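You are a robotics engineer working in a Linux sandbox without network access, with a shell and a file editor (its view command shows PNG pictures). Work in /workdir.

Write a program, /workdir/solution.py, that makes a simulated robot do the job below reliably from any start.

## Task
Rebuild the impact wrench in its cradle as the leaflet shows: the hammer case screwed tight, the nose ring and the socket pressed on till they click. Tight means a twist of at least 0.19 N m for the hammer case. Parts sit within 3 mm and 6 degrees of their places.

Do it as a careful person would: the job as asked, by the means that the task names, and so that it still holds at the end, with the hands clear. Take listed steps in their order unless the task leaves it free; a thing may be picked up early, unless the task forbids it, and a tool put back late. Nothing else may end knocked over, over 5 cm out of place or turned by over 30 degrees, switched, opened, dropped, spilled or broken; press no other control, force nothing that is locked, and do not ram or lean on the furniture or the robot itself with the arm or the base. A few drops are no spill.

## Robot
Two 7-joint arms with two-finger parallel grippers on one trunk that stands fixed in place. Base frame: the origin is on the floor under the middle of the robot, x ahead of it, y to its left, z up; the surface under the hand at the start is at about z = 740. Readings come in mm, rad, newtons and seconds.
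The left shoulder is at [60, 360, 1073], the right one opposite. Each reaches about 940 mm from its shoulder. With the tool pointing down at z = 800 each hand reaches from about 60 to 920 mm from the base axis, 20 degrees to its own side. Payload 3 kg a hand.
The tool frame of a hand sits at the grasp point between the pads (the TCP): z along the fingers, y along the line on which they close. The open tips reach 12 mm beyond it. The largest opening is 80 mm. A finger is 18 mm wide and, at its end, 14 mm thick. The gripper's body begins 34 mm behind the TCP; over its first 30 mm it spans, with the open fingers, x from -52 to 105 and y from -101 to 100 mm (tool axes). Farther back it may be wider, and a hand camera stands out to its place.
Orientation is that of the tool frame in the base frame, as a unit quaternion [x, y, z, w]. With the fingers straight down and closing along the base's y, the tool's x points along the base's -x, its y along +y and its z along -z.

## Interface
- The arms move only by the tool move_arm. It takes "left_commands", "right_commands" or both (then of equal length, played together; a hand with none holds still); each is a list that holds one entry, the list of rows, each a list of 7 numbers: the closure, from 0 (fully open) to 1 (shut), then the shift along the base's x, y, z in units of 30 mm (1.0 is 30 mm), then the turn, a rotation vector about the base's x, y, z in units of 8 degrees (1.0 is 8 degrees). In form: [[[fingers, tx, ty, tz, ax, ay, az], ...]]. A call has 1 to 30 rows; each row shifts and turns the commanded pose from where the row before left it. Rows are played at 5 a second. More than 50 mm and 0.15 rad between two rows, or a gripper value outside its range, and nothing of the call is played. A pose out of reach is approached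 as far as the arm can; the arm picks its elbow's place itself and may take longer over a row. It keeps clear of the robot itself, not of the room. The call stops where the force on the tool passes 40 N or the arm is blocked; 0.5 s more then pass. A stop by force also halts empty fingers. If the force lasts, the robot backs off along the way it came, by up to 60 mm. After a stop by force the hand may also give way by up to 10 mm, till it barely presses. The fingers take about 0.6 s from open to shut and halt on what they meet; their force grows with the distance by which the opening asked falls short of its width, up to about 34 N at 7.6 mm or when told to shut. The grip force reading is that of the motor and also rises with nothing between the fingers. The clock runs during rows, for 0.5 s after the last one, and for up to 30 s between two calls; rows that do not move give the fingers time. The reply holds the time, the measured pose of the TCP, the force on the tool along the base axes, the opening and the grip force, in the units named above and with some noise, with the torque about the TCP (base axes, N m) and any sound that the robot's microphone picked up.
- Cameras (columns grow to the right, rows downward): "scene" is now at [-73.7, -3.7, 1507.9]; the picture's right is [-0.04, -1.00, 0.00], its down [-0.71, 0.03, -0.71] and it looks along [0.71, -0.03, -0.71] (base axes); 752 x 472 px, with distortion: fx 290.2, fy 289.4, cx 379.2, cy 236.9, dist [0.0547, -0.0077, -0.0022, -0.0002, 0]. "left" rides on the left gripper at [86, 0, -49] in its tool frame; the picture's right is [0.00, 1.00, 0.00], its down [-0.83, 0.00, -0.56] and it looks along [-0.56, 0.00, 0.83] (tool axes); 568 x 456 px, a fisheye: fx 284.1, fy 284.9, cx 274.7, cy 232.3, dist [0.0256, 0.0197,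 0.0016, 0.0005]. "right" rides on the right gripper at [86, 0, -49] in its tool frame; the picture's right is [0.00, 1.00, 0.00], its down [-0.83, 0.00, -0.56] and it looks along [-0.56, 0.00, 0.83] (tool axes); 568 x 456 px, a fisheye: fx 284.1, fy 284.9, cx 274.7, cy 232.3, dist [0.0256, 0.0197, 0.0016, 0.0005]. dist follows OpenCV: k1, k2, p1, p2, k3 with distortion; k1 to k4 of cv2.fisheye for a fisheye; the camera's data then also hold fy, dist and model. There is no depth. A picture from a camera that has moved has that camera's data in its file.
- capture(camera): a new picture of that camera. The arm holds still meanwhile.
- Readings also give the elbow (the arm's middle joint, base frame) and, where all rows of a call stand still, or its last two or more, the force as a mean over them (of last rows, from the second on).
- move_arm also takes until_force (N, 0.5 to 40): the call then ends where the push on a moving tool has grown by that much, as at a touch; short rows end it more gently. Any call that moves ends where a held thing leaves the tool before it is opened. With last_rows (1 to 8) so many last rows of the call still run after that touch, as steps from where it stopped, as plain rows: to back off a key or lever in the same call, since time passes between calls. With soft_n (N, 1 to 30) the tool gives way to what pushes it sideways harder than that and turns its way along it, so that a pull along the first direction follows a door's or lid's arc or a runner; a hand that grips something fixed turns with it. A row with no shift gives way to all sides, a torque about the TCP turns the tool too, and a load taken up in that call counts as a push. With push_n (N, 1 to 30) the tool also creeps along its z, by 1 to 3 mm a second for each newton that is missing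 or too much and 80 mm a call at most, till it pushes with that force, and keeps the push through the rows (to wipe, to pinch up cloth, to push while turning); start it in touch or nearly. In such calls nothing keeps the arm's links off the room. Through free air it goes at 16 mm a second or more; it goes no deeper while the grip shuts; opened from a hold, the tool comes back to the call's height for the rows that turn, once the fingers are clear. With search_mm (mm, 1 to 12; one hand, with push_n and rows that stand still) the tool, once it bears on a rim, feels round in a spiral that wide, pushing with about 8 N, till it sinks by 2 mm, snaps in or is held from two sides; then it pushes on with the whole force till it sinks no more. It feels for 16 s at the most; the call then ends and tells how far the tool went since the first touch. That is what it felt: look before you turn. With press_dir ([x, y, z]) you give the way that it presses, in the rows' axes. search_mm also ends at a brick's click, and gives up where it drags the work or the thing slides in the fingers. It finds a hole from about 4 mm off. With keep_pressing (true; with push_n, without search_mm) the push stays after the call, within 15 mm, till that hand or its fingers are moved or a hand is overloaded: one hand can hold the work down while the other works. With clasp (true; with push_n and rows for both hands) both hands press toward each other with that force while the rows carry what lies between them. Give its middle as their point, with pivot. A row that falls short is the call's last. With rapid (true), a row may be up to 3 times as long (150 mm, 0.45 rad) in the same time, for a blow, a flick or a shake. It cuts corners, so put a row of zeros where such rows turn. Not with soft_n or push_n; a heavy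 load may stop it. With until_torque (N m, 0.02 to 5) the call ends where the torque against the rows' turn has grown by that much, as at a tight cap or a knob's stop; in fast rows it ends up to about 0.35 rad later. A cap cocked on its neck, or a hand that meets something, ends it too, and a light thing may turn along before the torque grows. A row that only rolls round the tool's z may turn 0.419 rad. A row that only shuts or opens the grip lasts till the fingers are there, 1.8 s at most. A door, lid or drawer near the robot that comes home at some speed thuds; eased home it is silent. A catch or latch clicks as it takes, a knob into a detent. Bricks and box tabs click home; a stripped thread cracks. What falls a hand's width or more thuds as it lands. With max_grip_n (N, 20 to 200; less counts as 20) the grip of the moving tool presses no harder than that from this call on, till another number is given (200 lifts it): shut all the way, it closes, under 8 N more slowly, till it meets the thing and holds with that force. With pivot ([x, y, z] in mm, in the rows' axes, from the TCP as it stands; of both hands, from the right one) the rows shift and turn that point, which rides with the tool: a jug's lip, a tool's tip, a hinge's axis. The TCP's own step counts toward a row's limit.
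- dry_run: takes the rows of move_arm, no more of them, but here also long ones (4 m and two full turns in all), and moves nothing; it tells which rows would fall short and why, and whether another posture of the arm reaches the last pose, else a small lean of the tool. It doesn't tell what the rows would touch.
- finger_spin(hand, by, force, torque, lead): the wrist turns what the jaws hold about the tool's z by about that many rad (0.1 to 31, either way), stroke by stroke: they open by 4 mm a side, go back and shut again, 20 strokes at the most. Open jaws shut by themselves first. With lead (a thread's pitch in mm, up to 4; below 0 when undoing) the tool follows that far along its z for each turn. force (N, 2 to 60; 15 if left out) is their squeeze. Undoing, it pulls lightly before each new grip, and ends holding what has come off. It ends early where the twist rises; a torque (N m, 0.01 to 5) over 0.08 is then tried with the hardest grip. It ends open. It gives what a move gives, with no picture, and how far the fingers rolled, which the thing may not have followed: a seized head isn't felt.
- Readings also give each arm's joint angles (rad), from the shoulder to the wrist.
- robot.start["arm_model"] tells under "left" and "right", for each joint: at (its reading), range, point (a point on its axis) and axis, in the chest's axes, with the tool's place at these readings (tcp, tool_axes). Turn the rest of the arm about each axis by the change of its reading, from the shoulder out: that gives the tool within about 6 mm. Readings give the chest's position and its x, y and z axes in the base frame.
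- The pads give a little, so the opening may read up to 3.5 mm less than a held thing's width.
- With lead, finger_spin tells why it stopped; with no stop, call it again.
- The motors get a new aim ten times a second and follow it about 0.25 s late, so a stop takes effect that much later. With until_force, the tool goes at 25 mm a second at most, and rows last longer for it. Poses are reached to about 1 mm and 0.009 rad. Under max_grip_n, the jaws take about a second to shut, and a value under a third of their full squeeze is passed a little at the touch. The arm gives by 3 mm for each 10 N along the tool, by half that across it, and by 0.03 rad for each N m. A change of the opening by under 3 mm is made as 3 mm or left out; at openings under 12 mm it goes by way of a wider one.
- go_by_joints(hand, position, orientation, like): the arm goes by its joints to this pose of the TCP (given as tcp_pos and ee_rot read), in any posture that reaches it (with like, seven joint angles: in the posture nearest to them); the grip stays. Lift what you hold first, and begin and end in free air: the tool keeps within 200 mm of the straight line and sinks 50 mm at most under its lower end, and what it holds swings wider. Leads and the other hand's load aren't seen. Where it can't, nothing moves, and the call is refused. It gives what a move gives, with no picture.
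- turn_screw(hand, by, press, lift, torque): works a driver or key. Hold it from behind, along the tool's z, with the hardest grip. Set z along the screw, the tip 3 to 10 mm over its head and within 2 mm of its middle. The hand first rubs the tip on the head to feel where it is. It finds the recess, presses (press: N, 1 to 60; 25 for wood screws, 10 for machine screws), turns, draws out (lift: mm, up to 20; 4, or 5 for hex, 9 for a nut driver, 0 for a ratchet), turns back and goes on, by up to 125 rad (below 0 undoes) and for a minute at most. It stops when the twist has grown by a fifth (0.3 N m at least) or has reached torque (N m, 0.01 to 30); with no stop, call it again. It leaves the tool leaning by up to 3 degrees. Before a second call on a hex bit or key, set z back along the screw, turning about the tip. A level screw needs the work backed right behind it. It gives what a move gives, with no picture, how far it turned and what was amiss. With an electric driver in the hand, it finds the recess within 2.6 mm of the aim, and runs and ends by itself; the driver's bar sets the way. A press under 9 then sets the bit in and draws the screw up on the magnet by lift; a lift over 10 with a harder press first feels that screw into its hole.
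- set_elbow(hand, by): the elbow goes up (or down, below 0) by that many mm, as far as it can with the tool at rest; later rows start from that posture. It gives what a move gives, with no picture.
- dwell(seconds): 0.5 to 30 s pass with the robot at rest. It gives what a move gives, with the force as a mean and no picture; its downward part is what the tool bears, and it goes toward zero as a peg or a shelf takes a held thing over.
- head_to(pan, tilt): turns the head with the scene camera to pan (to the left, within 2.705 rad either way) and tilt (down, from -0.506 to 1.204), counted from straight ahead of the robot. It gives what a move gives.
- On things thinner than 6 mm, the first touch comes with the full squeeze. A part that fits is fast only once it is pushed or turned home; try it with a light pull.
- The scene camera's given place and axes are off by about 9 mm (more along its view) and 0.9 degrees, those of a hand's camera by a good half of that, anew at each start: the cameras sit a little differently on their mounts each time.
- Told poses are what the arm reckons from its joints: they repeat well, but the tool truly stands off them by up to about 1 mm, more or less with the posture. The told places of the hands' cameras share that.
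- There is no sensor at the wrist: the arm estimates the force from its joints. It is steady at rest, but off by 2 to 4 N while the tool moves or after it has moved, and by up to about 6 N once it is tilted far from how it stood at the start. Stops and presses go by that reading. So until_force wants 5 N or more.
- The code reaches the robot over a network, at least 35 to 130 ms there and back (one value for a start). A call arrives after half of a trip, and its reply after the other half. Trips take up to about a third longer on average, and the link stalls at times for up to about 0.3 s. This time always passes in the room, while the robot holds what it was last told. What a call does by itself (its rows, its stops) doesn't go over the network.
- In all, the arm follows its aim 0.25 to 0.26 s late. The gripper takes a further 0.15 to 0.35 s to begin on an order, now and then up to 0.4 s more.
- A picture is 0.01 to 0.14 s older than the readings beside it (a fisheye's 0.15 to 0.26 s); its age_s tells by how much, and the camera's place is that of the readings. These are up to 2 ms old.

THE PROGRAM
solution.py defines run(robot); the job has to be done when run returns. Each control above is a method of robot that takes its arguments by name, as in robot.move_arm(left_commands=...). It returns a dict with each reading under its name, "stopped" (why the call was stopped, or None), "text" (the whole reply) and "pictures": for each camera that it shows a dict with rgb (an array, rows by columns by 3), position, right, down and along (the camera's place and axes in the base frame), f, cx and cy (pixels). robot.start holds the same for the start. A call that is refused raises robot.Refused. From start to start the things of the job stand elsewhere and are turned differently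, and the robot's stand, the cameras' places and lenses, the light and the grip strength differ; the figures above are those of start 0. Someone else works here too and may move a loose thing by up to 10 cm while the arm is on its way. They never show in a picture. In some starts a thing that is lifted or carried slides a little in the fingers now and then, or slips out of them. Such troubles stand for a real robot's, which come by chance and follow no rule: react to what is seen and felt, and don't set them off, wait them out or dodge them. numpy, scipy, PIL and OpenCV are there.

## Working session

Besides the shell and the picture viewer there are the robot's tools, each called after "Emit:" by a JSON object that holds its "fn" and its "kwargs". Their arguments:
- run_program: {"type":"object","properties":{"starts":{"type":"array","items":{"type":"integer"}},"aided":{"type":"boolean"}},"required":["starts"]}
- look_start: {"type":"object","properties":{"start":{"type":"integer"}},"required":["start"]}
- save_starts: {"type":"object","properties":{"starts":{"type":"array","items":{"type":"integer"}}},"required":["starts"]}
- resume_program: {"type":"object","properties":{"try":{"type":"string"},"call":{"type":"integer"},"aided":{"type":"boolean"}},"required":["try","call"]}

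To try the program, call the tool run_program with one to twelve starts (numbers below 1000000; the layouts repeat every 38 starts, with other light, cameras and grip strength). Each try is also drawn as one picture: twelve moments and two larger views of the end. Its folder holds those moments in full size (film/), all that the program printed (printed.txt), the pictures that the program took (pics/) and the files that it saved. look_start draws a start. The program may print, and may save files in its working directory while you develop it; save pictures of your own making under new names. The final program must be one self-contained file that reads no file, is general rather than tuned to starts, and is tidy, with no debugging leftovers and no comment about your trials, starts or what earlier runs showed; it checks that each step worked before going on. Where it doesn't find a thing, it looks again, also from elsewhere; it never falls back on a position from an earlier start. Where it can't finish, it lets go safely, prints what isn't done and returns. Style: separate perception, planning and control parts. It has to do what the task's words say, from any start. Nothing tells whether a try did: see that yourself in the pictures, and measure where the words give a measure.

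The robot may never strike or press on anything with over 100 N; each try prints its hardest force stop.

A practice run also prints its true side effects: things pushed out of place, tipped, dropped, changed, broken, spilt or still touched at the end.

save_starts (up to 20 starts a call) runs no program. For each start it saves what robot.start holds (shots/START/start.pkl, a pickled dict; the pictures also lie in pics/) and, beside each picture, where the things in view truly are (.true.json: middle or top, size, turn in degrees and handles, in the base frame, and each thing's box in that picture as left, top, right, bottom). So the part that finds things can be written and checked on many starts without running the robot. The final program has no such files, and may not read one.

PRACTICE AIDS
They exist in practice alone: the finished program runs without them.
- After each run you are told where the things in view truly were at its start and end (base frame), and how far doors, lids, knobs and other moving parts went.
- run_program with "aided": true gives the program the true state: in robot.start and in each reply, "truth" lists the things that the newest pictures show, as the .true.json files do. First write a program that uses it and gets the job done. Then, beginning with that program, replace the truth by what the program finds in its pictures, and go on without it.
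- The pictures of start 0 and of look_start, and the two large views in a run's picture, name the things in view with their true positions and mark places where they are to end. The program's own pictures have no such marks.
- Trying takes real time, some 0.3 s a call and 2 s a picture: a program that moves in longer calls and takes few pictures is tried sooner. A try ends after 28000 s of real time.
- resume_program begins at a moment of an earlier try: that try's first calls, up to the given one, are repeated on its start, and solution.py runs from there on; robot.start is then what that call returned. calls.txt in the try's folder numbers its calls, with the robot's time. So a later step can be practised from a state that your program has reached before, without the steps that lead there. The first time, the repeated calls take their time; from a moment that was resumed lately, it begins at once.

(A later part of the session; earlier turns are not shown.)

```bash
cd /workdir && cat src/30_view.py src/35_calib.py src/40_search.py
```

```text
# ======================================================================
# Perception: pictures and edge fitting
# ======================================================================

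class View:
    """One picture of a hand's fisheye camera, with where the camera and the tool stood."""

    def __init__(self, picture, opening, mount):
        self.rgb = picture["rgb"]
        self.focal = np.array([picture["f"], picture["fy"]])
        self.centre = np.array([picture["cx"], picture["cy"]])
        self.dist = np.array(picture["dist"], float)
        axes = np.array([picture["right"], picture["down"], picture["along"]]).T
        told = Pose(Rotation.from_matrix(axes).as_matrix(), picture["position"])
        self.tool = told @ NOMINAL_MOUNT.inv()
        self.opening, self.table_tone = opening, np.zeros(3)
        self.remount(mount)

    def remount(self, mount):
        self.camera = self.tool @ mount
        self.eye = self.camera.p

    def shift(self, by):
        self.tool, self.camera, self.eye = self.tool.shifted(by), self.camera.shifted(by), self.eye + by

    def _stretch(self, angle):
        a2, k = angle * angle, self.dist
        return 1 + a2 * (k[0] + a2 * (k[1] + a2 * (k[2] + a2 * k[3])))

    def project(self, points):
        q = self.camera.local(points)
        r = np.hypot(q[..., 0], q[..., 1]) + 1e-9
        angle = np.arctan2(r, q[..., 2])
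        return q[..., :2] * (angle * self._stretch(angle) / r)[..., None] * self.focal + self.centre

    def rays(self, pixels):
        """Unit directions in the camera's own axes."""
        m = (np.asarray(pixels, float) - self.centre) / self.focal
        r = np.linalg.norm(m, axis=-1) + 1e-12
        angle = r
        for _ in range(8):
            angle = r / self._stretch(angle)
        return np.concatenate([m * (np.sin(angle) / r)[..., None], np.cos(angle)[..., None]], -1)

    def framed(self, pixels, margin=6):
        """Which pixels lie in the picture, clear of its dark corners and of the gripper's body?"""
        height, width = self.rgb.shape[:2]
        u, v = pixels[..., 0], pixels[..., 1]
        body = height - 45 - 35 * ((u - self.centre[0]) / (width / 2)) ** 2
        return ((u > margin) & (u < width - margin) & (v > margin) & (v < body)
                & (np.linalg.norm(pixels - self.centre, axis=-1) < 305))

    def shows(self, points):
        """Which points are in the picture and not behind the fingers?"""
        covered = fingers(self.opening).hides(self.tool.local(points), self.tool.local(self.eye), 1.0)
        return self.framed(self.project(points)) & ~covered

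    @cached_property
    def smooth(self):
        return cv2.GaussianBlur(self.rgb.astype(np.float32), (0, 0), 0.6)

    def edge_offsets(self, pixels, normals, reach):
        """Along each normal, the way (pixels) to the likeliest edge and how clear it is (0 to 1)."""
        steps = np.arange(-np.ceil(reach) - 1, np.ceil(reach) + 1.1, 0.5)
        across = pixels[:, None] + steps[:, None] * normals[:, None]
        along = (normals[:, ::-1] * [1, -1])[:, None]
        profile = sum(sample(self.smooth, across + k * along, cv2.INTER_CUBIC) for k in (-1.3, 0, 1.3)) / 3
        slope = np.linalg.norm(profile[:, 2:] - profile[:, :-2], axis=-1) / np.sqrt(3)
        left, mid, right = slope[:, :-2], slope[:, 1:-1], slope[:, 2:]
        contrast = mid / (profile[:, 2:-2].mean(-1) + 25)
        clear = contrast ** 2 / (contrast ** 2 + 0.06 ** 2)
        rank = ((mid >= left) & (mid > right)) * clear * contrast ** 0.3 * np.exp(-(steps[2:-2] / reach) ** 2)
        at = np.arange(len(pixels)), rank.argmax(1)
        bend = np.minimum(left[at] + right[at] - 2 * mid[at], -1e-6)
        shift = np.clip((left[at] - right[at]) / (2 * bend), -0.5, 0.5)
        return steps[2:-2][at[1]] + 0.5 * shift, clear[at] * (rank[at] > 0)


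def sample(image, pixels, how=cv2.INTER_LINEAR):
    """The image's values at a 2-D array of pixel places."""
    pixels = np.asarray(pixels, np.float32)
    return cv2.remap(image, pixels[..., 0], pixels[..., 1], how, borderMode=cv2.BORDER_REPLICATE)


def disc(radius):
    """A round kernel."""
    a = np.arange(-int(radius), int(radius) + 1)
    return (np.hypot(a, a[:, None]) <= radius + 0.3).astype(np.uint8)


def screened(view, points, screens, grow=0.5):
    """Which points are hidden by one of the screens, solids given as (shape, pose)?"""
    hidden = np.zeros(len(points), bool)
    for shape, pose in screens:
        if shape is not PALM or np.linalg.norm(pose.p - view.tool.p) > 10:
            hidden |= shape.hides(pose.local(points), pose.local(view.eye), grow)
    return hidden


def visible_edges(view, shape, pose, step, screens=()):
    """Points, pixels and picture normals of the shape's edges that the view shows."""
    points, tangents = shape.outline(pose.local(view.eye), step)
    points, tangents = pose(points), tangents @ pose.R.T
    keep = view.shows(points) & (np.abs(np.sum(tangents * unit(points - view.eye), 1)) < 0.96)
    keep &= ~screened(view, points, screens)
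    points, tangents = points[keep], tangents[keep]
    pixels = view.project(points)
    along = unit(view.project(points + 0.1 * tangents) - pixels)
    return points, pixels, along[:, ::-1] * [1, -1]


def pixel_rates(view, points, pixels, normals):
    """How far each edge moves along its normal (pixels) for 1 mm along the base's axes."""
    moved = view.project(points + 0.1 * np.eye(3)[:, None])
    return np.sum((moved - pixels) * normals, -1).T / 0.1


@dataclass
class Fit:
    """A pose found in pictures; score is the share of the shape's edges that were seen there."""
    pose: Pose
    score: float


def fit_pose(views, shape, start, shift=(9, 9, 9), twist=(30, 30, 30), axes=np.eye(3), screens=(),
             reaches=(5, 4, 3, 2, 1.5, 1.5), step=1.5, expected=None):
    """Moves the shape from start until its edges lie on the pictures' edges.

    shift (mm) and twist (degrees) tell how far, along axes, it may be from the expected pose.
    """
    expected = expected or start
    middle = shape.middle
    frame = np.kron(np.eye(2), axes.T)
    prior = frame.T @ np.diag(1 / np.r_[shift, np.radians(twist)] ** 2) @ frame
    pose, score = start, 0.0
    for reach in reaches:
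        about, rows, gaps, clear = pose(middle), [], [], []
        for view in views:
            points, pixels, normals = visible_edges(view, shape, pose, step, screens)
            if len(points):
                gap, strength = view.edge_offsets(pixels, normals, reach)
                rates = pixel_rates(view, points, pixels, normals)
                rows.append(np.c_[rates, np.cross(points - about, rates)])
                gaps.append(gap)
                clear.append(strength)
        if not rows:
            return Fit(pose, 0.0)
        rows, gaps, clear = np.vstack(rows), np.concatenate(gaps), np.concatenate(clear)
        off = np.r_[about - expected(middle), Rotation.from_matrix(pose.R @ expected.R.T).as_rotvec()]
        move = np.zeros(6)
        for width in (0.6 * reach, 0.4 * reach, 0.3 * reach):
            weight = clear / (1 + ((gaps - rows @ move) / width) ** 2) ** 2
            weighted = rows.T * weight
            move = np.linalg.solve(weighted @ rows + prior, weighted @ gaps - prior @ off)
        pose = pose.turned(Rotation.from_rotvec(move[3:]).as_matrix(), about).shifted(move[:3])
        score = float(np.mean(clear * np.exp(-((gaps - rows @ move) / 0.9) ** 2)))
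    return Fit(pose, score / shape.clarity)
# ======================================================================
# Perception: how the camera sits on the hand
# ======================================================================

def top_view(view, box, height):
    """The picture laid flat on a level plane (1 pixel a mm) and where that is trustworthy."""
    x, y = np.meshgrid(np.arange(box[0], box[1]), np.arange(box[2], box[3]), indexing="ij")
    points = np.dstack([x, y, np.full(x.shape, height)]).astype(float)
    pixels = view.project(points)
    slant = np.sum((points - view.eye) ** 2, -1) / abs(view.eye[2] - height)
    good = view.framed(pixels) & (pixels[..., 1] < view.centre[1] + 65) & (slant < 480)
    return sample(view.smooth, pixels), good


def match_bench(views, box, height, span, half=13):
    """Marks on the bench that two views share: rows of (view, view, ray, ray)."""
    flats, matches = [], []
    for view in views:
        flat, good = top_view(view, box, height)
        grey = np.log(flat.mean(-1) + 8)
        grey = cv2.GaussianBlur(grey, (0, 0), 1) - cv2.GaussianBlur(grey, (0, 0), 5)
        good = cv2.erode(good.astype(np.uint8), np.ones((2 * half + 9,) * 2, np.uint8))
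        good[:half + span], good[-half - span:], good[:, :half + span], good[:, -half - span:] = 0, 0, 0, 0
        flats.append((grey, good))
    for i, (grey, good) in enumerate(flats):
        corners = cv2.goodFeaturesToTrack(np.clip(grey, -0.12, 0.12), 120, 0.02, 12, mask=good, blockSize=13)
        for c, r in [] if corners is None else corners[:, 0].astype(int):
            patch, wide = grey[r - half:r + half + 1, c - half:c + half + 1], half + span
            for j, (other, other_good) in enumerate(flats):
                if j == i or not other_good[r, c]:
                    continue
                around = other[r - wide:r + wide + 1, c - wide:c + wide + 1]
                peak = sharp_peak(cv2.matchTemplate(around, patch, cv2.TM_CCOEFF_NORMED))
                if peak is not None:
                    here = np.array([box[0] + r, box[2] + c, height], float)
                    there = here + [*(peak - span), 0]
                    rays = unit(views[i].camera.local(here)), unit(views[j].camera.local(there))
                    matches.append((i, j, *rays[0], *rays[1]))
    return np.array(matches).reshape(-1, 8)


def sharp_peak(likeness):
    """The place of a high and pointed peak, finer than a pixel, or None."""
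    a, b = np.unravel_index(likeness.argmax(), likeness.shape)
    if likeness[a, b] < 0.8 or min(a, b) == 0 or max(a, b) == len(likeness) - 1:
        return None
    n = likeness[a - 1:a + 2, b - 1:b + 2].astype(float)
    mixed = (n[2, 2] + n[0, 0] - n[0, 2] - n[2, 0]) / 4
    bend = -np.array([[n[0, 1] + n[2, 1] - 2 * n[1, 1], mixed], [mixed, n[1, 0] + n[1, 2] - 2 * n[1, 1]]])
    if np.linalg.eigvalsh(bend)[0] < 0.015:
        return None
    fine = np.linalg.solve(bend, [(n[2, 1] - n[0, 1]) / 2, (n[1, 2] - n[1, 0]) / 2])
    return np.array([a, b]) + fine if np.abs(fine).max() <= 1 else None


def adjust_bundle(views, matches, mount, slack):
    """The mount, within slack (mm) of the given one, and the small errors of the told tool poses
    that make matching rays meet. Returns the mount, the cameras' poses and the marks' heights."""
    first, second = matches[:, 0].astype(int), matches[:, 1].astype(int)
    tools = np.array([v.tool.R for v in views]), np.array([v.tool.p for v in views])
    scale = np.r_[slack, [0.01] * 3, np.tile([0.3] * 3 + [0.0008] * 3, len(views))]

    def place(x):
        x = (x * scale).reshape(-1, 6)
        new = Pose(Rotation.from_rotvec(x[0, 3:]).as_matrix() @ mount.R, mount.p + x[0, :3])
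        R = Rotation.from_rotvec(x[1:, 3:]).as_matrix() @ tools[0] @ new.R
        p = tools[1] + tools[0] @ new.p + x[1:, :3]
        a = np.einsum("nij,nj->ni", R[first], matches[:, 2:5])
        b = np.einsum("nij,nj->ni", R[second], matches[:, 5:8])
        base, normal = p[second] - p[first], np.cross(a, b)
        far = np.sum(np.cross(base, b) * normal, 1) / np.sum(normal ** 2, 1)
        return new, R, p, np.sum(base * unit(normal), 1), p[first, 2] + a[:, 2] * far

    def errors(x):
        gap = place(x)[3] / 0.3
        return np.r_[gap / (1 + gap ** 2) ** 0.25, x]

    new, R, p, gap, heights = place(least_squares(errors, np.zeros(len(scale))).x)
    return new, [Pose(*pair) for pair in zip(R, p)], heights[np.abs(gap) < 0.5]


def pad_edges(opening):
    """Points and tangents on three edges of each finger pad, in the tool's frame."""
    rows = []
    for side in (-1, 1):
        rows += [(8.75, side * (opening / 2 + y), 9.7, 0, 1, 0) for y in np.arange(2.5, 8.6)]
        rows += [(-8.75, side * (opening / 2 + y), -5.4, 0, 1, 0) for y in np.arange(2.5, 6.6)]
        rows += [(8.75, side * (opening / 2 + 9.3), z, 0, 0, 1) for z in np.arange(-3.5, 8.6, 1.5)]
    return np.array(rows)[:, :3], np.array(rows)[:, 3:]


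def seat_on_fingers(views, mount):
    """Shifts the mount until the fingers are where the pictures show them; also gives the score."""
    def measure(trial, reach):
        rows, gaps, clear = [], [], []
        for view in views:
            view.remount(trial)
            points, tangents = pad_edges(view.opening)
            points, pixels = view.tool(points), view.project(view.tool(points))
            normals = unit(view.project(points + 0.1 * tangents @ view.tool.R.T) - pixels)[:, ::-1] * [1, -1]
            gap, strength = view.edge_offsets(pixels, normals, reach)
            rows.append(-pixel_rates(view, points, pixels, normals) @ view.tool.R)
            gaps.append(gap)
            clear.append(strength)
        return np.vstack(rows), np.concatenate(gaps), np.concatenate(clear)

    def score(trial, reach):
        _, gaps, clear = measure(trial, reach)
        return float(np.mean(clear * np.exp(-(gaps / (0.6 * reach)) ** 2)))

    mount = max((mount.shifted((0, 0, dz)) for dz in np.arange(-16, 16.1)), key=lambda m: score(m, 4))
    for reach in (6, 4, 3, 2, 2):
        rows, gaps, clear = measure(mount, reach)
        weighted = rows.T * clear / (1 + (gaps / (0.5 * reach)) ** 2) ** 2
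        mount = mount.shifted(np.linalg.solve(weighted @ rows + np.eye(3), weighted @ gaps))
    return mount, score(mount, 1.5)


def calibrate(views, box, height):
    """Finds the camera's mount and the bench's height, and corrects the views. None if unsure."""
    matches = match_bench(views, box, height, 18)
    if len(matches) < 60:
        return None
    mount, _, _ = adjust_bundle(views, matches, NOMINAL_MOUNT, (6, 6, 0.1))
    mount, _ = seat_on_fingers(views, mount)
    matches = match_bench(views, box, height, 7)
    if len(matches) < 60:
        return None
    mount, _, _ = adjust_bundle(views, matches, mount, (0.5, 0.5, 0.1))
    mount, score = seat_on_fingers(views, mount)
    _, cameras, heights = adjust_bundle(views, matches, mount, (0.01, 0.01, 0.01))
    for view, camera in zip(views, cameras):
        view.tool = camera @ mount.inv()
        view.remount(mount)
    levels = np.arange(height - 6, height + 6, 0.1)[:, None]
    votes = sum(np.exp(-((heights - levels - up) / 0.4) ** 2).sum(1) for up in (0, BOARD_THICKNESS))
    return (mount, float(levels[votes.argmax(), 0])) if score > 0.45 else None
# ======================================================================
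# Perception: searching for a part
# ======================================================================

class Patch:
    """The edges that a view shows around a point, at 1 pixel a mm, sorted by their direction."""

    DIRECTIONS = 12

    def __init__(self, view, middle, half):
        ahead = unit(middle - view.eye)
        across = unit(np.cross(ahead, view.camera.R[:, 1]))
        self.frame = Pose(np.array([across, np.cross(ahead, across), ahead]).T, view.eye)
        self.depth, self.half = np.linalg.norm(middle - view.eye), half
        u, v = np.meshgrid(*[np.arange(-half, half + 1.0)] * 2)
        pixels = view.project(self.frame(np.dstack([u, v, np.full(u.shape, self.depth)])))
        image = sample(view.smooth, pixels, cv2.INTER_CUBIC)
        dx, dy = (cv2.Sobel(image, -1, *order) / 8 for order in ((1, 0), (0, 1)))
        xx, xy, yy = (dx * dx).mean(-1), (dx * dy).mean(-1), (dy * dy).mean(-1)
        angle = 0.5 * np.arctan2(2 * xy, xx - yy)
        slope = np.sqrt(xx + yy)
        step, grid = np.dstack([np.cos(angle), np.sin(angle)]), np.dstack([u, v]) + half
        crest = (slope >= sample(slope, grid + step)) & (slope >= sample(slope, grid - step))
        contrast = slope / (image.mean(-1) + 25)
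        clear = crest * view.framed(pixels) * contrast / (contrast + 0.05)
        layers = []
        for k in range(self.DIRECTIONS):
            layer = (255 * clear * np.cos(angle - k * np.pi / self.DIRECTIONS) ** 12).astype(np.uint8)
            layers.append(cv2.GaussianBlur(cv2.dilate(layer, np.ones((3, 3), np.uint8)), (0, 0), 1.1))
        self.layers = np.array(layers)

    def project(self, points):
        q = self.frame.local(points)
        return q[..., :2] * self.depth / q[..., 2:] + self.half

    def votes(self, points, tangents, span):
        """How well (0 to 255) each set of edge points meets edges, for shifts of -span to span pixels in twos."""
        pixels = self.project(points)
        along = self.project(points + tangents) - pixels
        layer = np.rint(np.arctan2(along[..., 0], -along[..., 1]) * self.DIRECTIONS / np.pi).astype(int) % self.DIRECTIONS
        windows = sliding_window_view(self.layers, (2 * span + 1,) * 2, (1, 2))[..., ::2, ::2]
        corner = np.clip(np.rint(pixels).astype(int) - span, 0, windows.shape[1] - 1)
        return windows[layer, corner[..., 1], corner[..., 0]].sum(1, dtype=np.uint16) // points.shape[1]


@lru_cache(maxsize=None)
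def aspect(shape, slant, bearing, count=56):
    """Evenly spread edge points (from the middle) and tangents, as seen from one direction."""
    sight = turn(UP, bearing) @ turn((0, 1, 0), slant) @ UP
    points, tangents = shape.outline(shape.middle + 280 * sight, 0.8)
    seen_length = np.cumsum(np.linalg.norm(np.cross(tangents, sight), axis=1))
    chosen = np.searchsorted(seen_length, (np.arange(count) + 0.5) / count * seen_length[-1])
    return np.array([points[chosen] - shape.middle, tangents[chosen]]) @ turn(UP, bearing)


@lru_cache(maxsize=None)
def attitudes(part, tumbled):
    """The ways in which a part may be turned at rest; a tumbled one may also be upside down."""
    shape = part.shape
    tilts = [0, 8, 15, 22, 29] + [80, 91, 102] * part.can_lie
    if tumbled:
        tilts += [40, 52] + [66, 114] * part.can_lie + [180, 170, 160, 150] * (not part.two_way)
    spacing, found = np.clip(260 / shape.radius, 6, 12), []
    for tilt in tilts:
        rolls = np.arange(0, shape.period or 1, 20) if part is not ANVIL or not 60 < tilt < 120 else [0]
        ways = np.linspace(0, 360, max(1, round(360 * np.sin(np.radians(tilt)) / spacing)), endpoint=False)
        found += [turn(UP, way) @ turn((0, 1, 0), tilt) @ turn(UP, roll) for way in ways for roll in rolls]
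    return np.array(found)


def rough_poses(views, shape, turns, middles, shifts, count=3):
    """The likeliest poses among the turns, each with its middle moved by one of the shifts."""
    axes, span = turns[:, :, 2], 2 * int(0.45 * np.linalg.norm(shifts, axis=1).max() + 1.5)
    half = int(1.1 * shape.radius + np.linalg.norm(middles - middles.mean(0), axis=1).max() / 2) + span + 6
    total = np.zeros((len(turns), len(shifts)), np.uint16)
    for view in views:
        patch = Patch(view, middles.mean(0), half)
        sight = unit(view.eye - middles)
        own = np.einsum("nij,ni->nj", turns, sight)
        slants = 6 * np.rint(np.degrees(np.arccos(own[:, 2])) / 6).astype(int)
        bearings = 10 * np.rint(np.degrees(np.arctan2(own[:, 1], own[:, 0])) / 10).astype(int) % (shape.period or 10)
        edges = np.array([aspect(shape, *key) for key in zip(slants.tolist(), bearings.tolist())])
        side = unit(np.cross(axes, sight))
        frames = np.stack([np.cross(side, axes), side, axes], 1)
        votes = patch.votes(edges[:, 0] @ frames + middles[:, None], edges[:, 1] @ frames, span)
        cell = np.clip(np.rint((patch.project(middles.mean(0) + shifts) - patch.half + span) / 2), 0, span).astype(int)
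        total += votes[:, cell[:, 1], cell[:, 0]]
    best, found = total.max(1) / (255 * len(views) * shape.clarity), []
    for _ in range(count):
        k = best.argmax()
        found.append(Fit(Pose(turns[k], middles[k] + shifts[total[k].argmax()] - turns[k] @ shape.middle), best[k]))
        best[axes @ axes[k] > 0.98] = 0
    return found


def resting_poses(views, shape, turns, around, lows, reach, count=3):
    """Rough poses with the middle within reach (mm) of around and the lowest point at one of the lows."""
    drops = -((shape.skin - shape.middle) @ turns[:, 2].T).min(0)
    middles = np.c_[np.tile(around[:2], (len(turns), 1)), np.mean(lows) + drops]
    steps = np.arange(-reach, reach + 0.1, 1.5)
    shifts = np.stack(np.meshgrid(steps, steps, lows - np.mean(lows)), -1).reshape(-1, 3)
    return rough_poses(views, shape, turns, middles, shifts, count)


def tones(rgb):
    """Brightness, warmth and yellowness, each on a log scale."""
    r, g, b = np.moveaxis(np.log(np.maximum(rgb, 0) + 6), -1, 0)
    return np.stack([(r + g + b) / 3, r - b, g - (r + b) / 2], -1)


def tone_match(views, part, pose, screens=()):
    """How well (0 to 1) the colour inside the part's outline suits the part."""
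    shape, seen = part.shape, [np.zeros((0, 3))]
    middle, spread = pose(shape.middle), np.linspace(-1.3, 1.3, 32) * shape.radius
    for view in views:
        ahead = unit(middle - view.eye)
        across = unit(np.cross(ahead, view.camera.R[:, 1]))
        points = middle + ahead * shape.radius + spread[:, None, None] * across + spread[:, None] * np.cross(ahead, across)
        points = points.reshape(-1, 3)
        points = points[shape.hides(pose.local(points), pose.local(view.eye), -0.8) & view.shows(points)]
        if screens and len(points):
            along = points[:, None] + unit(view.eye - points)[:, None] * np.arange(2.2 * shape.radius, 0, -1.5)[:, None]
            inside = shape.distance(pose.local(along.reshape(-1, 3))).reshape(len(points), -1) < 0.5
            points = along[np.arange(len(points)), inside.argmax(1)]
            points = points[~screened(view, points, screens)]
        if len(points):
            seen.append(tones(sample(view.smooth, view.project(points)[None]))[0] - view.table_tone)
    seen = np.vstack(seen)
    if not len(seen):
        return 0.0
    off = np.linalg.norm((np.median(seen, 0) - part.tone) / (0.5, 0.3, 0.12))
    return float(np.exp(-0.5 * max(off - 1.3, 0) ** 2))


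def credit(views, part, pose):
    """How believable (0 to 1) a pose is by the part's colour, its way up and its depth in the table."""
    sunk = TABLE - pose(part.shape.skin)[:, 2].min()
    upturned = pose.tilt > 130 and not part.two_way
    return tone_match(views, part, pose) * np.clip(1.5 - sunk / 4, 0, 1) * (0.85 if upturned else 1)


def best_views(views, point, size, count=5):
    """The nearest views that show all within size (mm) of the point."""
    around = point + size * np.array([[0, 0, 0], [1, 0, 0], [-1, 0, 0], [0, 1, 0], [0, -1, 0]])
    showing = [view for view in views if view.shows(around).all() and np.linalg.norm(view.eye - point) < 450]
    return sorted(showing, key=lambda view: np.linalg.norm(view.eye - point))[:count]


def match_part(views, part, around, lows, tumbled=False, screens=()):
    """The best fit of a part whose middle is near around; its score includes the colour."""
    best = Fit(Pose(), 0.0)
    reach = 12 if part.shape.radius < 40 else 21
    for rough in resting_poses(views, part.shape, attitudes(part, tumbled), around, lows, reach):
        if rough.score * tone_match(views, part, rough.pose) > 0.2:
            fit = fit_pose(views, part.shape, rough.pose, (3, 3, 3), (8, 8, 8), screens=screens,
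                           reaches=(4, 3, 2, 1.5, 1.5), step=2.0)
            fit.score *= credit(views, part, fit.pose)
            best = max(best, fit, key=lambda f: f.score)
    return best
```

```bash
cd /workdir && cat src/45_scene.py src/48_close.py src/70_survey.py
```

```text
# ======================================================================
# Perception: the bench as a whole
# ======================================================================

@dataclass(eq=False)
class Thing:
    """A part and where it is."""
    part: Part
    pose: Pose
    score: float = 1.0

    @property
    def middle(self):
        return self.pose(self.part.shape.middle)

    @property
    def solid(self):
        return self.part.shape, self.pose

    @property
    def upturned(self):
        return Thing(self.part, self.pose @ Pose(turn((1, 0, 0), 180), self.part.shape.height * UP), self.score)

    def overlaps(self, other):
        inside = self.part.shape.distance(self.pose.local(other.pose(other.part.shape.skin))) < 1.0
        apart = np.linalg.norm(self.middle - other.middle)
        return inside.mean() > 0.15 or apart < 0.6 * max(self.part.shape.radius, other.part.shape.radius)


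def red_middle(views):
    """Roughly the middle of the red wrench, or None."""
    middles = []
    for view in views:
        r, g, b = np.moveaxis(view.smooth + 4, -1, 0)
        rays = view.rays(np.argwhere((r > 2.1 * g) & (g < 1.13 * b) & (r > 45))[:, ::-1]) @ view.camera.R.T
        rays = rays[rays[:, 2] < -0.2]
        points = view.eye + rays * (TABLE + RIM_HEIGHT - view.eye[2]) / rays[:, 2:]
        points = points[np.linalg.norm(points[:, :2], axis=1) < 1100]
        if len(points) > 400:
            middles.append(np.median(points, 0))
    return np.mean(middles, 0) if middles else None


def find_housing(views, red):
    """The fit of the housing's bore; the cradle's long sides tell how it is turned."""
    around = red - RED_FROM_BORE * level(0)
    near = best_views(views, around, 10)
    if len(near) < 2:
        return Fit(Pose(), 0.0)
    lows = TABLE + RIM_HEIGHT + HOUSING.skin[:, 2].min() + np.array([-1.0, 0.0, 1.0])
    rough = resting_poses(near, HOUSING, np.eye(3)[None], around, lows, 39, 1)[0]
    bore = fit_pose(near, HOUSING, rough.pose, (3, 3, 3), (0.01, 0.01, 0.01))
    plates = [fit_pose(near, BASE_PLATE, Pose(turn(UP, yaw), bore.pose.p), (0.1, 1, 0.3), (0.01, 0.01, 2),
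                       reaches=(5, 3, 1.5), step=5) for yaw in range(-18, 19, 2)]
    return Fit(Pose(max(plates, key=lambda fit: fit.score).pose.R, bore.pose.p), bore.score)


class Chart:
    """The tones that several views show on a level plane, on a grid of 2 mm."""

    def __init__(self, views, box, height, screens=()):
        x, y = np.meshgrid(np.arange(box[0], box[1], 2.0), np.arange(box[2], box[3], 2.0), indexing="ij")
        self.points = np.dstack([x, y, np.full(x.shape, height)])
        layers = []
        for view in views:
            layer = tones(sample(view.smooth, view.project(self.points))) - view.table_tone
            seen = np.linalg.norm(self.points - view.eye, axis=-1) < 400
            seen[seen] = view.shows(self.points[seen])
            seen[seen] = ~screened(view, self.points[seen], screens, 4)
            layer[~seen] = np.nan
            layers.append(layer)
        self.layers = np.array(layers)
        self.count = np.isfinite(self.layers[..., 0]).sum(0)
        self.tone = self.median(self.layers)

    def median(self, layers):
        """The median over the views that show a cell, 0 where none does."""
        index = (np.maximum(self.count - 1, 0) // 2).reshape(1, *self.count.shape, *[1] * (layers.ndim - 3))
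        return np.nan_to_num(np.take_along_axis(np.sort(layers, 0), index, 0)[0])

    def at(self, image, points):
        """The values of a map on this grid at some points, 0 beyond its border."""
        return sample(np.pad(image.astype(np.float32), 1), (points[..., 1::-1] - self.points[0, 0, 1::-1]) / 2 + 1)

    def under(self, shape, pose, margin):
        """The cells that a solid covers."""
        cells = np.rint((pose(shape.fine_skin)[:, :2] - self.points[0, 0, :2]) / 2).astype(int)
        cells = cells[((cells >= 0) & (cells < self.count.shape)).all(1)]
        cover = np.zeros(self.count.shape, np.uint8)
        cover[cells[:, 0], cells[:, 1]] = 1
        return cv2.dilate(cover, disc(margin / 2)) > 0

    def table_tone(self):
        """The commonest tone, which is the table's."""
        seen = self.tone[self.count > 1]
        return np.median(seen[seen[:, 0] < np.percentile(seen[:, 0], 75)], 0)


TONE_SPREAD = np.array([0.3, 0.13, 0.06])


def find_board(views, chart, shape):
    """The fit of a parts board, which is paler and warmer than the table."""
    pale = (chart.tone[..., 0] > 0.22) & (chart.tone[..., 1] > 0.08)
    cover = cv2.blur(pale.astype(np.float32), (105, 125), borderType=cv2.BORDER_CONSTANT)
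    middle = chart.points[np.unravel_index(cover.argmax(), cover.shape)]
    starts = [Pose(turn(UP, yaw), (*middle[:2], TABLE)) for yaw in (-10, -5, 0, 5, 10)]
    return max((fit_pose(views, shape, start, (20, 20, 0.1), (0.01, 0.01, 5), reaches=(12, 9, 6, 3, 1.5), step=8)
                for start in starts), key=lambda fit: fit.score)


def find_leaflet(charts, housing):
    """The pose of the leaflet's stand, from the line where the table's tone gives way to paper."""
    def contrast(x, yaw):
        line = np.array([x, housing.p[1], 0]) + np.arange(-400, 400, 4)[:, None] * level(yaw + 90)
        total = 0.0
        for chart, paper in zip(charts, papers):
            steps = chart.at(paper, line + np.array([3, 6, 9, -3, -6, -9])[:, None, None] * level(yaw))
            total += np.sum(steps[:3] - steps[3:])
        return total

    papers = [(chart.tone[..., 0] > 0.25) & (chart.tone[..., 1] < 0.08) for chart in charts]
    x, yaw = max(product(np.arange(200, 340, 3) + housing.p[0], range(-24, 25, 2)), key=lambda key: contrast(*key))
    return Pose(turn(UP, yaw) @ turn((0, 1, 0), -LEAFLET_SLOPE), (x, housing.p[1], TABLE))


def oddness(chart, grounds, solids):
    """For each cell, how unlike the bare table, board or cradle it looks; 0 under the known solids."""
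    covered = np.any([chart.under(*solid, 7) for solid in solids], 0)
    off = np.linalg.norm(chart.layers / TONE_SPREAD, axis=-1)
    for ground in grounds:
        on = chart.under(*ground, 0)
        if np.sum(on & ~covered & (chart.count > 1)) > 200:
            tone = np.median(chart.tone[on & ~covered & (chart.count > 1)], 0)
            own, on = np.linalg.norm((chart.layers - tone) / TONE_SPREAD, axis=-1), on.astype(np.uint8)
            off = np.where(cv2.erode(on, disc(2)), own, np.where(cv2.dilate(on, disc(2)), np.minimum(off, own), off))
    glitter = chart.median(np.abs(chart.layers[..., 0] - chart.tone[..., 0])) / 0.2
    return (np.clip(chart.median(off) + glitter - 1.0, 0, 2.5) * (chart.count > 1) * ~covered).astype(np.float32)


def find_parts(views, chart, odd, wanted, tumbled, housing):
    """Explains the odd places of the chart, the oddest first, by the wanted parts."""
    lows, guesses, left = TABLE + np.arange(0, 19, 1.5), [], odd.copy()
    likeness = {part: odd * (np.linalg.norm((chart.tone - part.tone) / (0.6, 0.35, 0.14), axis=-1) < 1.6)
                for part in wanted}
    for _ in range(45):
        found = choose_things(guesses, wanted)
        blurred = cv2.GaussianBlur(left, (0, 0), 2.5)
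        if blurred.max() < 0.3 or sum(thing.score > 0.42 for thing in found) == len(wanted):
            break
        spot, here = chart.points[np.unravel_index(blurred.argmax(), blurred.shape)], []
        for part, like in likeness.items():
            around = gather(chart.points, np.minimum(like, 1) * (left > 0), spot, part.shape.radius)
            near = [] if around is None else best_views(views, around, 0.5 * part.shape.radius)
            if len(near) > 1:
                fit = match_part(near, part, around, lows, tumbled, [(HOUSING, housing), (HANDLE, housing)])
                beside = np.linalg.norm((fit.pose(part.shape.middle) - housing.p)[:2]) > 35
                here.append(Thing(part, fit.pose, fit.score * beside))
        guesses += here
        left[np.linalg.norm(chart.points - spot, axis=-1) < 14] = 0
        best = max(here, key=lambda thing: thing.score, default=None)
        if best and best.score > 0.38:
            left[chart.under(*best.solid, 8 + 0.2 * best.part.shape.height)] = 0
    return choose_things(guesses, wanted)


def gather(points, weights, spot, radius):
    """The middle of the weights near the spot, or None if they are too few for a thing of this size."""
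    for size in (1.7, 1.25, 1.1):
        near = weights * (np.linalg.norm(points - spot, axis=-1) < size * radius)
        if 4 * near.sum() < 0.2 * radius ** 2:
            return None
        spot = np.tensordot(near, points, 2) / near.sum()
    return spot


def choose_things(guesses, wanted):
    """The best guesses that do not overlap, no more of a kind than are wanted."""
    chosen = []
    for guess in sorted(guesses, key=lambda thing: -thing.score):
        room = wanted.count(guess.part) - sum(thing.part is guess.part for thing in chosen)
        if guess.score > 0.28 and room > 0 and not any(guess.overlaps(thing) for thing in chosen):
            chosen.append(guess)
    return chosen
# ======================================================================
# Perception: close looks
# ======================================================================

class Group:
    """The edges of several solids that are seen from one place, as one shape."""

    def __init__(self, solids, eye, step):
        self.middle, self.clarity, rows = solids[0][1].p, 1.0, []
        for shape, pose in solids:
            points, tangents = shape.outline(pose.local(eye), step)
            points, seen = pose(points), np.ones(len(points), bool)
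            for other, place in solids:
                if place is not pose:
                    seen &= ~other.hides(place.local(points), place.local(eye), 0.3)
            rows.append(np.c_[points, tangents @ pose.R.T][seen])
        self.rows = np.vstack(rows)

    def outline(self, eye, step):
        return self.rows[:, :3], self.rows[:, 3:]


def register(view, solids, screens):
    """Shifts a view so that it shows the solids where they are known to be."""
    group = Group(solids, view.eye, 1.5)
    fit = fit_pose([view], group, Pose(), (2, 2, 0.15), (0.001,) * 3, swing(UP, group.middle - view.eye), screens,
                   reaches=(4, 3, 2, 1.5))
    view.shift(-fit.pose.p)
    return fit.score


def refit(views, thing, screens, shift=(3, 3, 3), twist=(8, 8, 8)):
    """The thing as new views show it near where it was."""
    fit = fit_pose(views, thing.part.shape, thing.pose, shift, twist, screens=screens)
    return Thing(thing.part, fit.pose, fit.score)


def recognise(views, thing, least_rise, most_rise, screens):
    """The thing as close views show it, however it is turned; what stands nearly upright stands flat."""
    if not views:
        return Thing(thing.part, thing.pose, 0.0)
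    lows = thing.pose(thing.part.shape.skin)[:, 2].min() + np.arange(least_rise, most_rise, 1.5)
    fit = match_part(views, thing.part, thing.middle, lows, True, screens)
    guesses = [refit(views, Thing(thing.part, pose), screens) for pose in [thing.pose] + [fit.pose] * bool(fit.score)]
    guesses += [refit(views, guess.upturned, screens) for guess in guesses if guess.pose.tilt > 130]
    for guess in guesses:
        guess.score *= credit(views, guess.part, guess.pose)
    best = max(guesses, key=lambda guess: guess.score)
    vertical = UP * np.sign(best.pose.axis[2])
    if angle_between(best.pose.axis, vertical) < 1.5 + 30 / best.part.shape.radius:
        flat = Thing(best.part, best.pose.turned(swing(best.pose.axis, vertical), best.middle))
        return Thing(best.part, refit(views, flat, screens, twist=(0.01, 0.01, 8)).pose, best.score)
    return best


def fit_seated(views, part, home, screens):
    """A part as the views show it at its home, where shade may change its colour."""
    seen = refit(views, Thing(part, home), screens, (0.5, 0.5, 0.5), (0.5, 0.5, 3))
    return Thing(part, seen.pose, seen.score * tone_match(views, part, seen.pose, screens) ** 0.4)


def find_on_work(views, part, home, screens):
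    """A part as close views show it at its home or askew above it."""
    seated, askew = fit_seated(views, part, home, screens), recognise(views, Thing(part, home), 0, 30, screens)
    return askew if askew.score > seated.score + 0.08 else seated


def is_home(thing, home):
    """Whether a thing sits well within what is asked."""
    part, off = thing.part, thing.middle - home(thing.part.shape.middle)
    tilt = min(thing.pose.tilt, 180 - thing.pose.tilt) if part.two_way else thing.pose.tilt
    turned = part.yaw is not None and abs(wrap(thing.pose.yaw - home.yaw, part.shape.period)) > 5
    return bool(np.linalg.norm(off[:2]) < 2.2 and abs(off[2]) < 2.5 and tilt < 4.5 and not turned)


def fit_held(views, part, held, screens):
    """A part in the first view's fingers, which centre it between them but may let it slide and swing."""
    def attempt(start, give):
        fit = fit_pose(views, part.shape, start, give * np.array([0.2, 0.08, 0.15]), (0.3, 0.5 * give, 1.5), tool.R, screens)
        gripped = pad_contact(part, fit.pose.inv() @ tool, 11) > 0
        return Thing(part, fit.pose, fit.score * gripped * tone_match(views, part, fit.pose, screens))

    def way(thing):
        return np.linalg.norm(thing.pose(part.shape.coarse_skin) - firm.pose(part.shape.coarse_skin), axis=1).max()

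    def close_score(thing):
        return fit_pose(views[:1], part.shape, thing.pose, (0.1,) * 3, (0.1,) * 3, screens=screens, reaches=(1.5,)).score

    def merit(thing):
        return thing.score - min(0.02 * way(thing), 0.08) - 0.04 * max(thing.middle[2] - firm.middle[2], 0)

    tool = views[0].tool
    firm = attempt(tool @ held, 1)
    swung = [tool @ held.turned(turn((0, 1, 0), angle), np.zeros(3)).shifted((0, 0, 8)) for angle in range(-48, 49, 6)]
    slides = np.array([(x, 0, z) for x, z in product(np.arange(-12, 12.1, 1.5), repeat=2)]) @ tool.R.T
    rough = rough_poses(views, part.shape, np.array([pose.R for pose in swung]),
                        np.array([pose(part.shape.middle) for pose in swung]), slides)
    near = [firm.pose.shifted(tool.R @ (x, 0, z)) for x, z in ((0, 0), (2, 0), (-2, 0), (0, 2), (0, -2))]
    guesses = [firm] + [attempt(start, 4) for start in near + [fit.pose for fit in rough]]
    to_beat = max(close_score(guess) for guess in guesses if way(guess) < 2.5) + 0.04
    return max((guess for guess in guesses if way(guess) < 2.5 or close_score(guess) > to_beat), key=merit)


def fit_square(views, anvil, screens):
    """The anvil, turned and shifted as its square drive shows."""
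    starts = [Thing(ANVIL, anvil.pose @ Pose(turn(UP, yaw))) for yaw in range(-40, 41, 10)]
    return max((refit(views, start, screens, (0.7, 0.7, 0.3), (0.1, 0.1, 6)) for start in starts), key=lambda seen: seen.score)


def brightness(view, points):
    """The brightness, on a log scale, at a 2-D array of points."""
    return tones(sample(view.smooth, view.project(points), cv2.INTER_CUBIC))[..., 0]


def groove_strength(views, pose):
    """How strongly the socket's side is ringed where the groove near its drive end would be."""
    outward = np.array([level(angle) for angle in range(0, 360, 3)])
    points, ridges = pose(13.4 * outward[:, None] + np.arange(4.5, 15.6, 0.5)[:, None] * UP), [0.0]
    for view in views:
        shade = cv2.blur(brightness(view, points), (1, 5))
        ridge = (shade - cv2.blur(shade, (9, 1)))[:, 7:-7]
        facing = np.sum(outward @ pose.R.T * unit(view.eye - points[:, 11]), 1) > 0.35
        ridges += list(np.minimum(ridge.std(1), 0.15)[facing & view.shows(points[:, 11])])
    return np.mean(ridges)


def drive_end_first(views, socket):
    """The socket with its axis starting from the drive end."""
    return max(socket, socket.upturned, key=lambda way: groove_strength(views, way.pose))


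def square_turn(views, socket):
    """The turn (degrees) of the dark square hole in the socket's underside, and how clear it is (0 to 1)."""
    pose, angles = refit(views, socket, (), (1, 1, 1), (0.1, 0.1, 0.1)).pose, np.radians(np.arange(0, 360, 3))
    circle = np.c_[np.cos(angles), np.sin(angles), 0 * angles]
    points = pose(np.arange(6.5, 8.6, 0.25)[:, None, None] * circle)
    shade = np.mean([sample(view.smooth, view.project(points)).mean((0, 2)) for view in views], 0)
    wave = np.mean(shade * np.exp(4j * angles))
    return np.degrees(np.angle(wave)) / 4, 2 * abs(wave) ** 2 / (shade.var() + 1e-6)
# ======================================================================
# The first look round
# ======================================================================

# Camera places for the survey of the left half: yaw, lean, x and y from the bore, and the opening.
SURVEY = [(0, 0, -175, 135, 10), (0, 0, -175, 400, 80), (-90, 0, -105, 500, 45), (-90, 0, -25, 330, 80),
          (-90, 0, 95, 480, 10), (-70, 10, 125, 300, 45), (0, 15, 35, 400, 80), (0, 20, 75, 135, 80),
          (50, 0, 25, 150, 45), (70, 0, -115, 150, 80)]
CLOSE_SURVEY = [(0, 0, -150, 60, 80), (-60, 0, -20, 170, 80)]
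ASIDES = [(0, 0, 0), (-30, 25, 0), (20, -20, -15)]


def survey_pose(side, bore, stop):
    yaw, lean, x, y, _ = stop
    return camera_at((bore[0] + x, bore[1] + y * SIDES[side], TABLE + 230), yaw * SIDES[side], lean)


def find_wrench(arms, pictures):
    """Roughly the middle of the red wrench, from the first pictures or else from other places."""
    red = red_middle([View(pictures[arm.side], 80, NOMINAL_MOUNT) for arm in arms])
    for x, y in ((480, 170), (640, 200), (480, 380)):
        if red is None:
            move_together(arms, [camera_at((x, y * SIDES[arm.side], TABLE + 330)) for arm in arms], still=5)
            red = red_middle([arm.look() for arm in arms])
    if red is None:
        raise GiveUp("the wrench is not to be found")
    return red


def take_survey(arms, bore):
    """For each side, the pictures from the survey's places."""
    views = {arm.side: [] for arm in arms}
    for stop in SURVEY:
        for arm in arms:
            arm.set_opening(stop[-1])
        move_together(arms, [survey_pose(arm.side, bore, stop) for arm in arms], still=5)
        for arm in arms:
            views[arm.side].append(arm.look())
    return views


def adjust_arm(arm, views, red):
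    """Learns the arm's camera and the table from its views. Returns the housing as this arm sees it."""
    x, y = int(red[0]), sorted(int(red[1]) + SIDES[arm.side] * dy for dy in (-50, 550))
    found = calibrate(views, (x - 250, x + 230, *y), TABLE)
    if found is None:
        raise Mishap(f"the {arm.side} camera could not be calibrated")
    arm.mount, table = found
    arm.shift_frame((TABLE - table) * UP, views)
    arm.table_tone = Chart(views, (x - 240, x + 160, *y), TABLE).table_tone()
    for view in views:
        view.table_tone = arm.table_tone
    housing = find_housing(views, red)
    if housing.score < 0.25:
        raise Mishap(f"the {arm.side} camera does not show the housing")
    return housing.pose


def map_bench(arms, views, red):
    """Finds the housing, the boards, the leaflet and the parts, in one frame for both arms."""
    seen = [adjust_arm(arm, views[arm.side], red) for arm in arms]
    housing = Pose(turn(UP, np.mean([pose.yaw for pose in seen])), np.mean([pose.p for pose in seen], 0))
    if np.linalg.norm(seen[0].p - seen[1].p) > 6:
        raise Mishap("the two hands see the housing in different places")
    (x, y, _), charts, boards = housing.p, [], []
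    for arm, pose in zip(arms, seen):
        arm.shift_frame((housing.p - pose.p) * (1, 1, 0), views[arm.side])
        span = sorted(y + SIDES[arm.side] * np.array([20, 560]))
        charts.append(Chart(views[arm.side], (x - 180, x + 335, *span), TABLE + 6))
        boards.append((BOARDS[arm.side], find_board(views[arm.side], charts[-1], BOARDS[arm.side]).pose))
    bench = Bench(housing, boards, find_leaflet(charts, housing))
    first_hammer_part = STEPS.index(SEAT)
    bench.explore("left", views["left"], STEPS[:first_hammer_part], False)
    bench.explore("right", views["right"], STEPS[first_hammer_part:], False)
    return bench


def survey(arms, pictures):
    """The bench, looked over again from a little aside if the pictures do not tell enough."""
    red = find_wrench(arms, pictures)
    for aside in ASIDES:
        try:
            return map_bench(arms, take_survey(arms, red - RED_FROM_BORE * level(0) + aside), red)
        except Mishap as mishap:
            print(f"Looking again: {mishap}.")
    raise GiveUp("the bench could not be made out")
```

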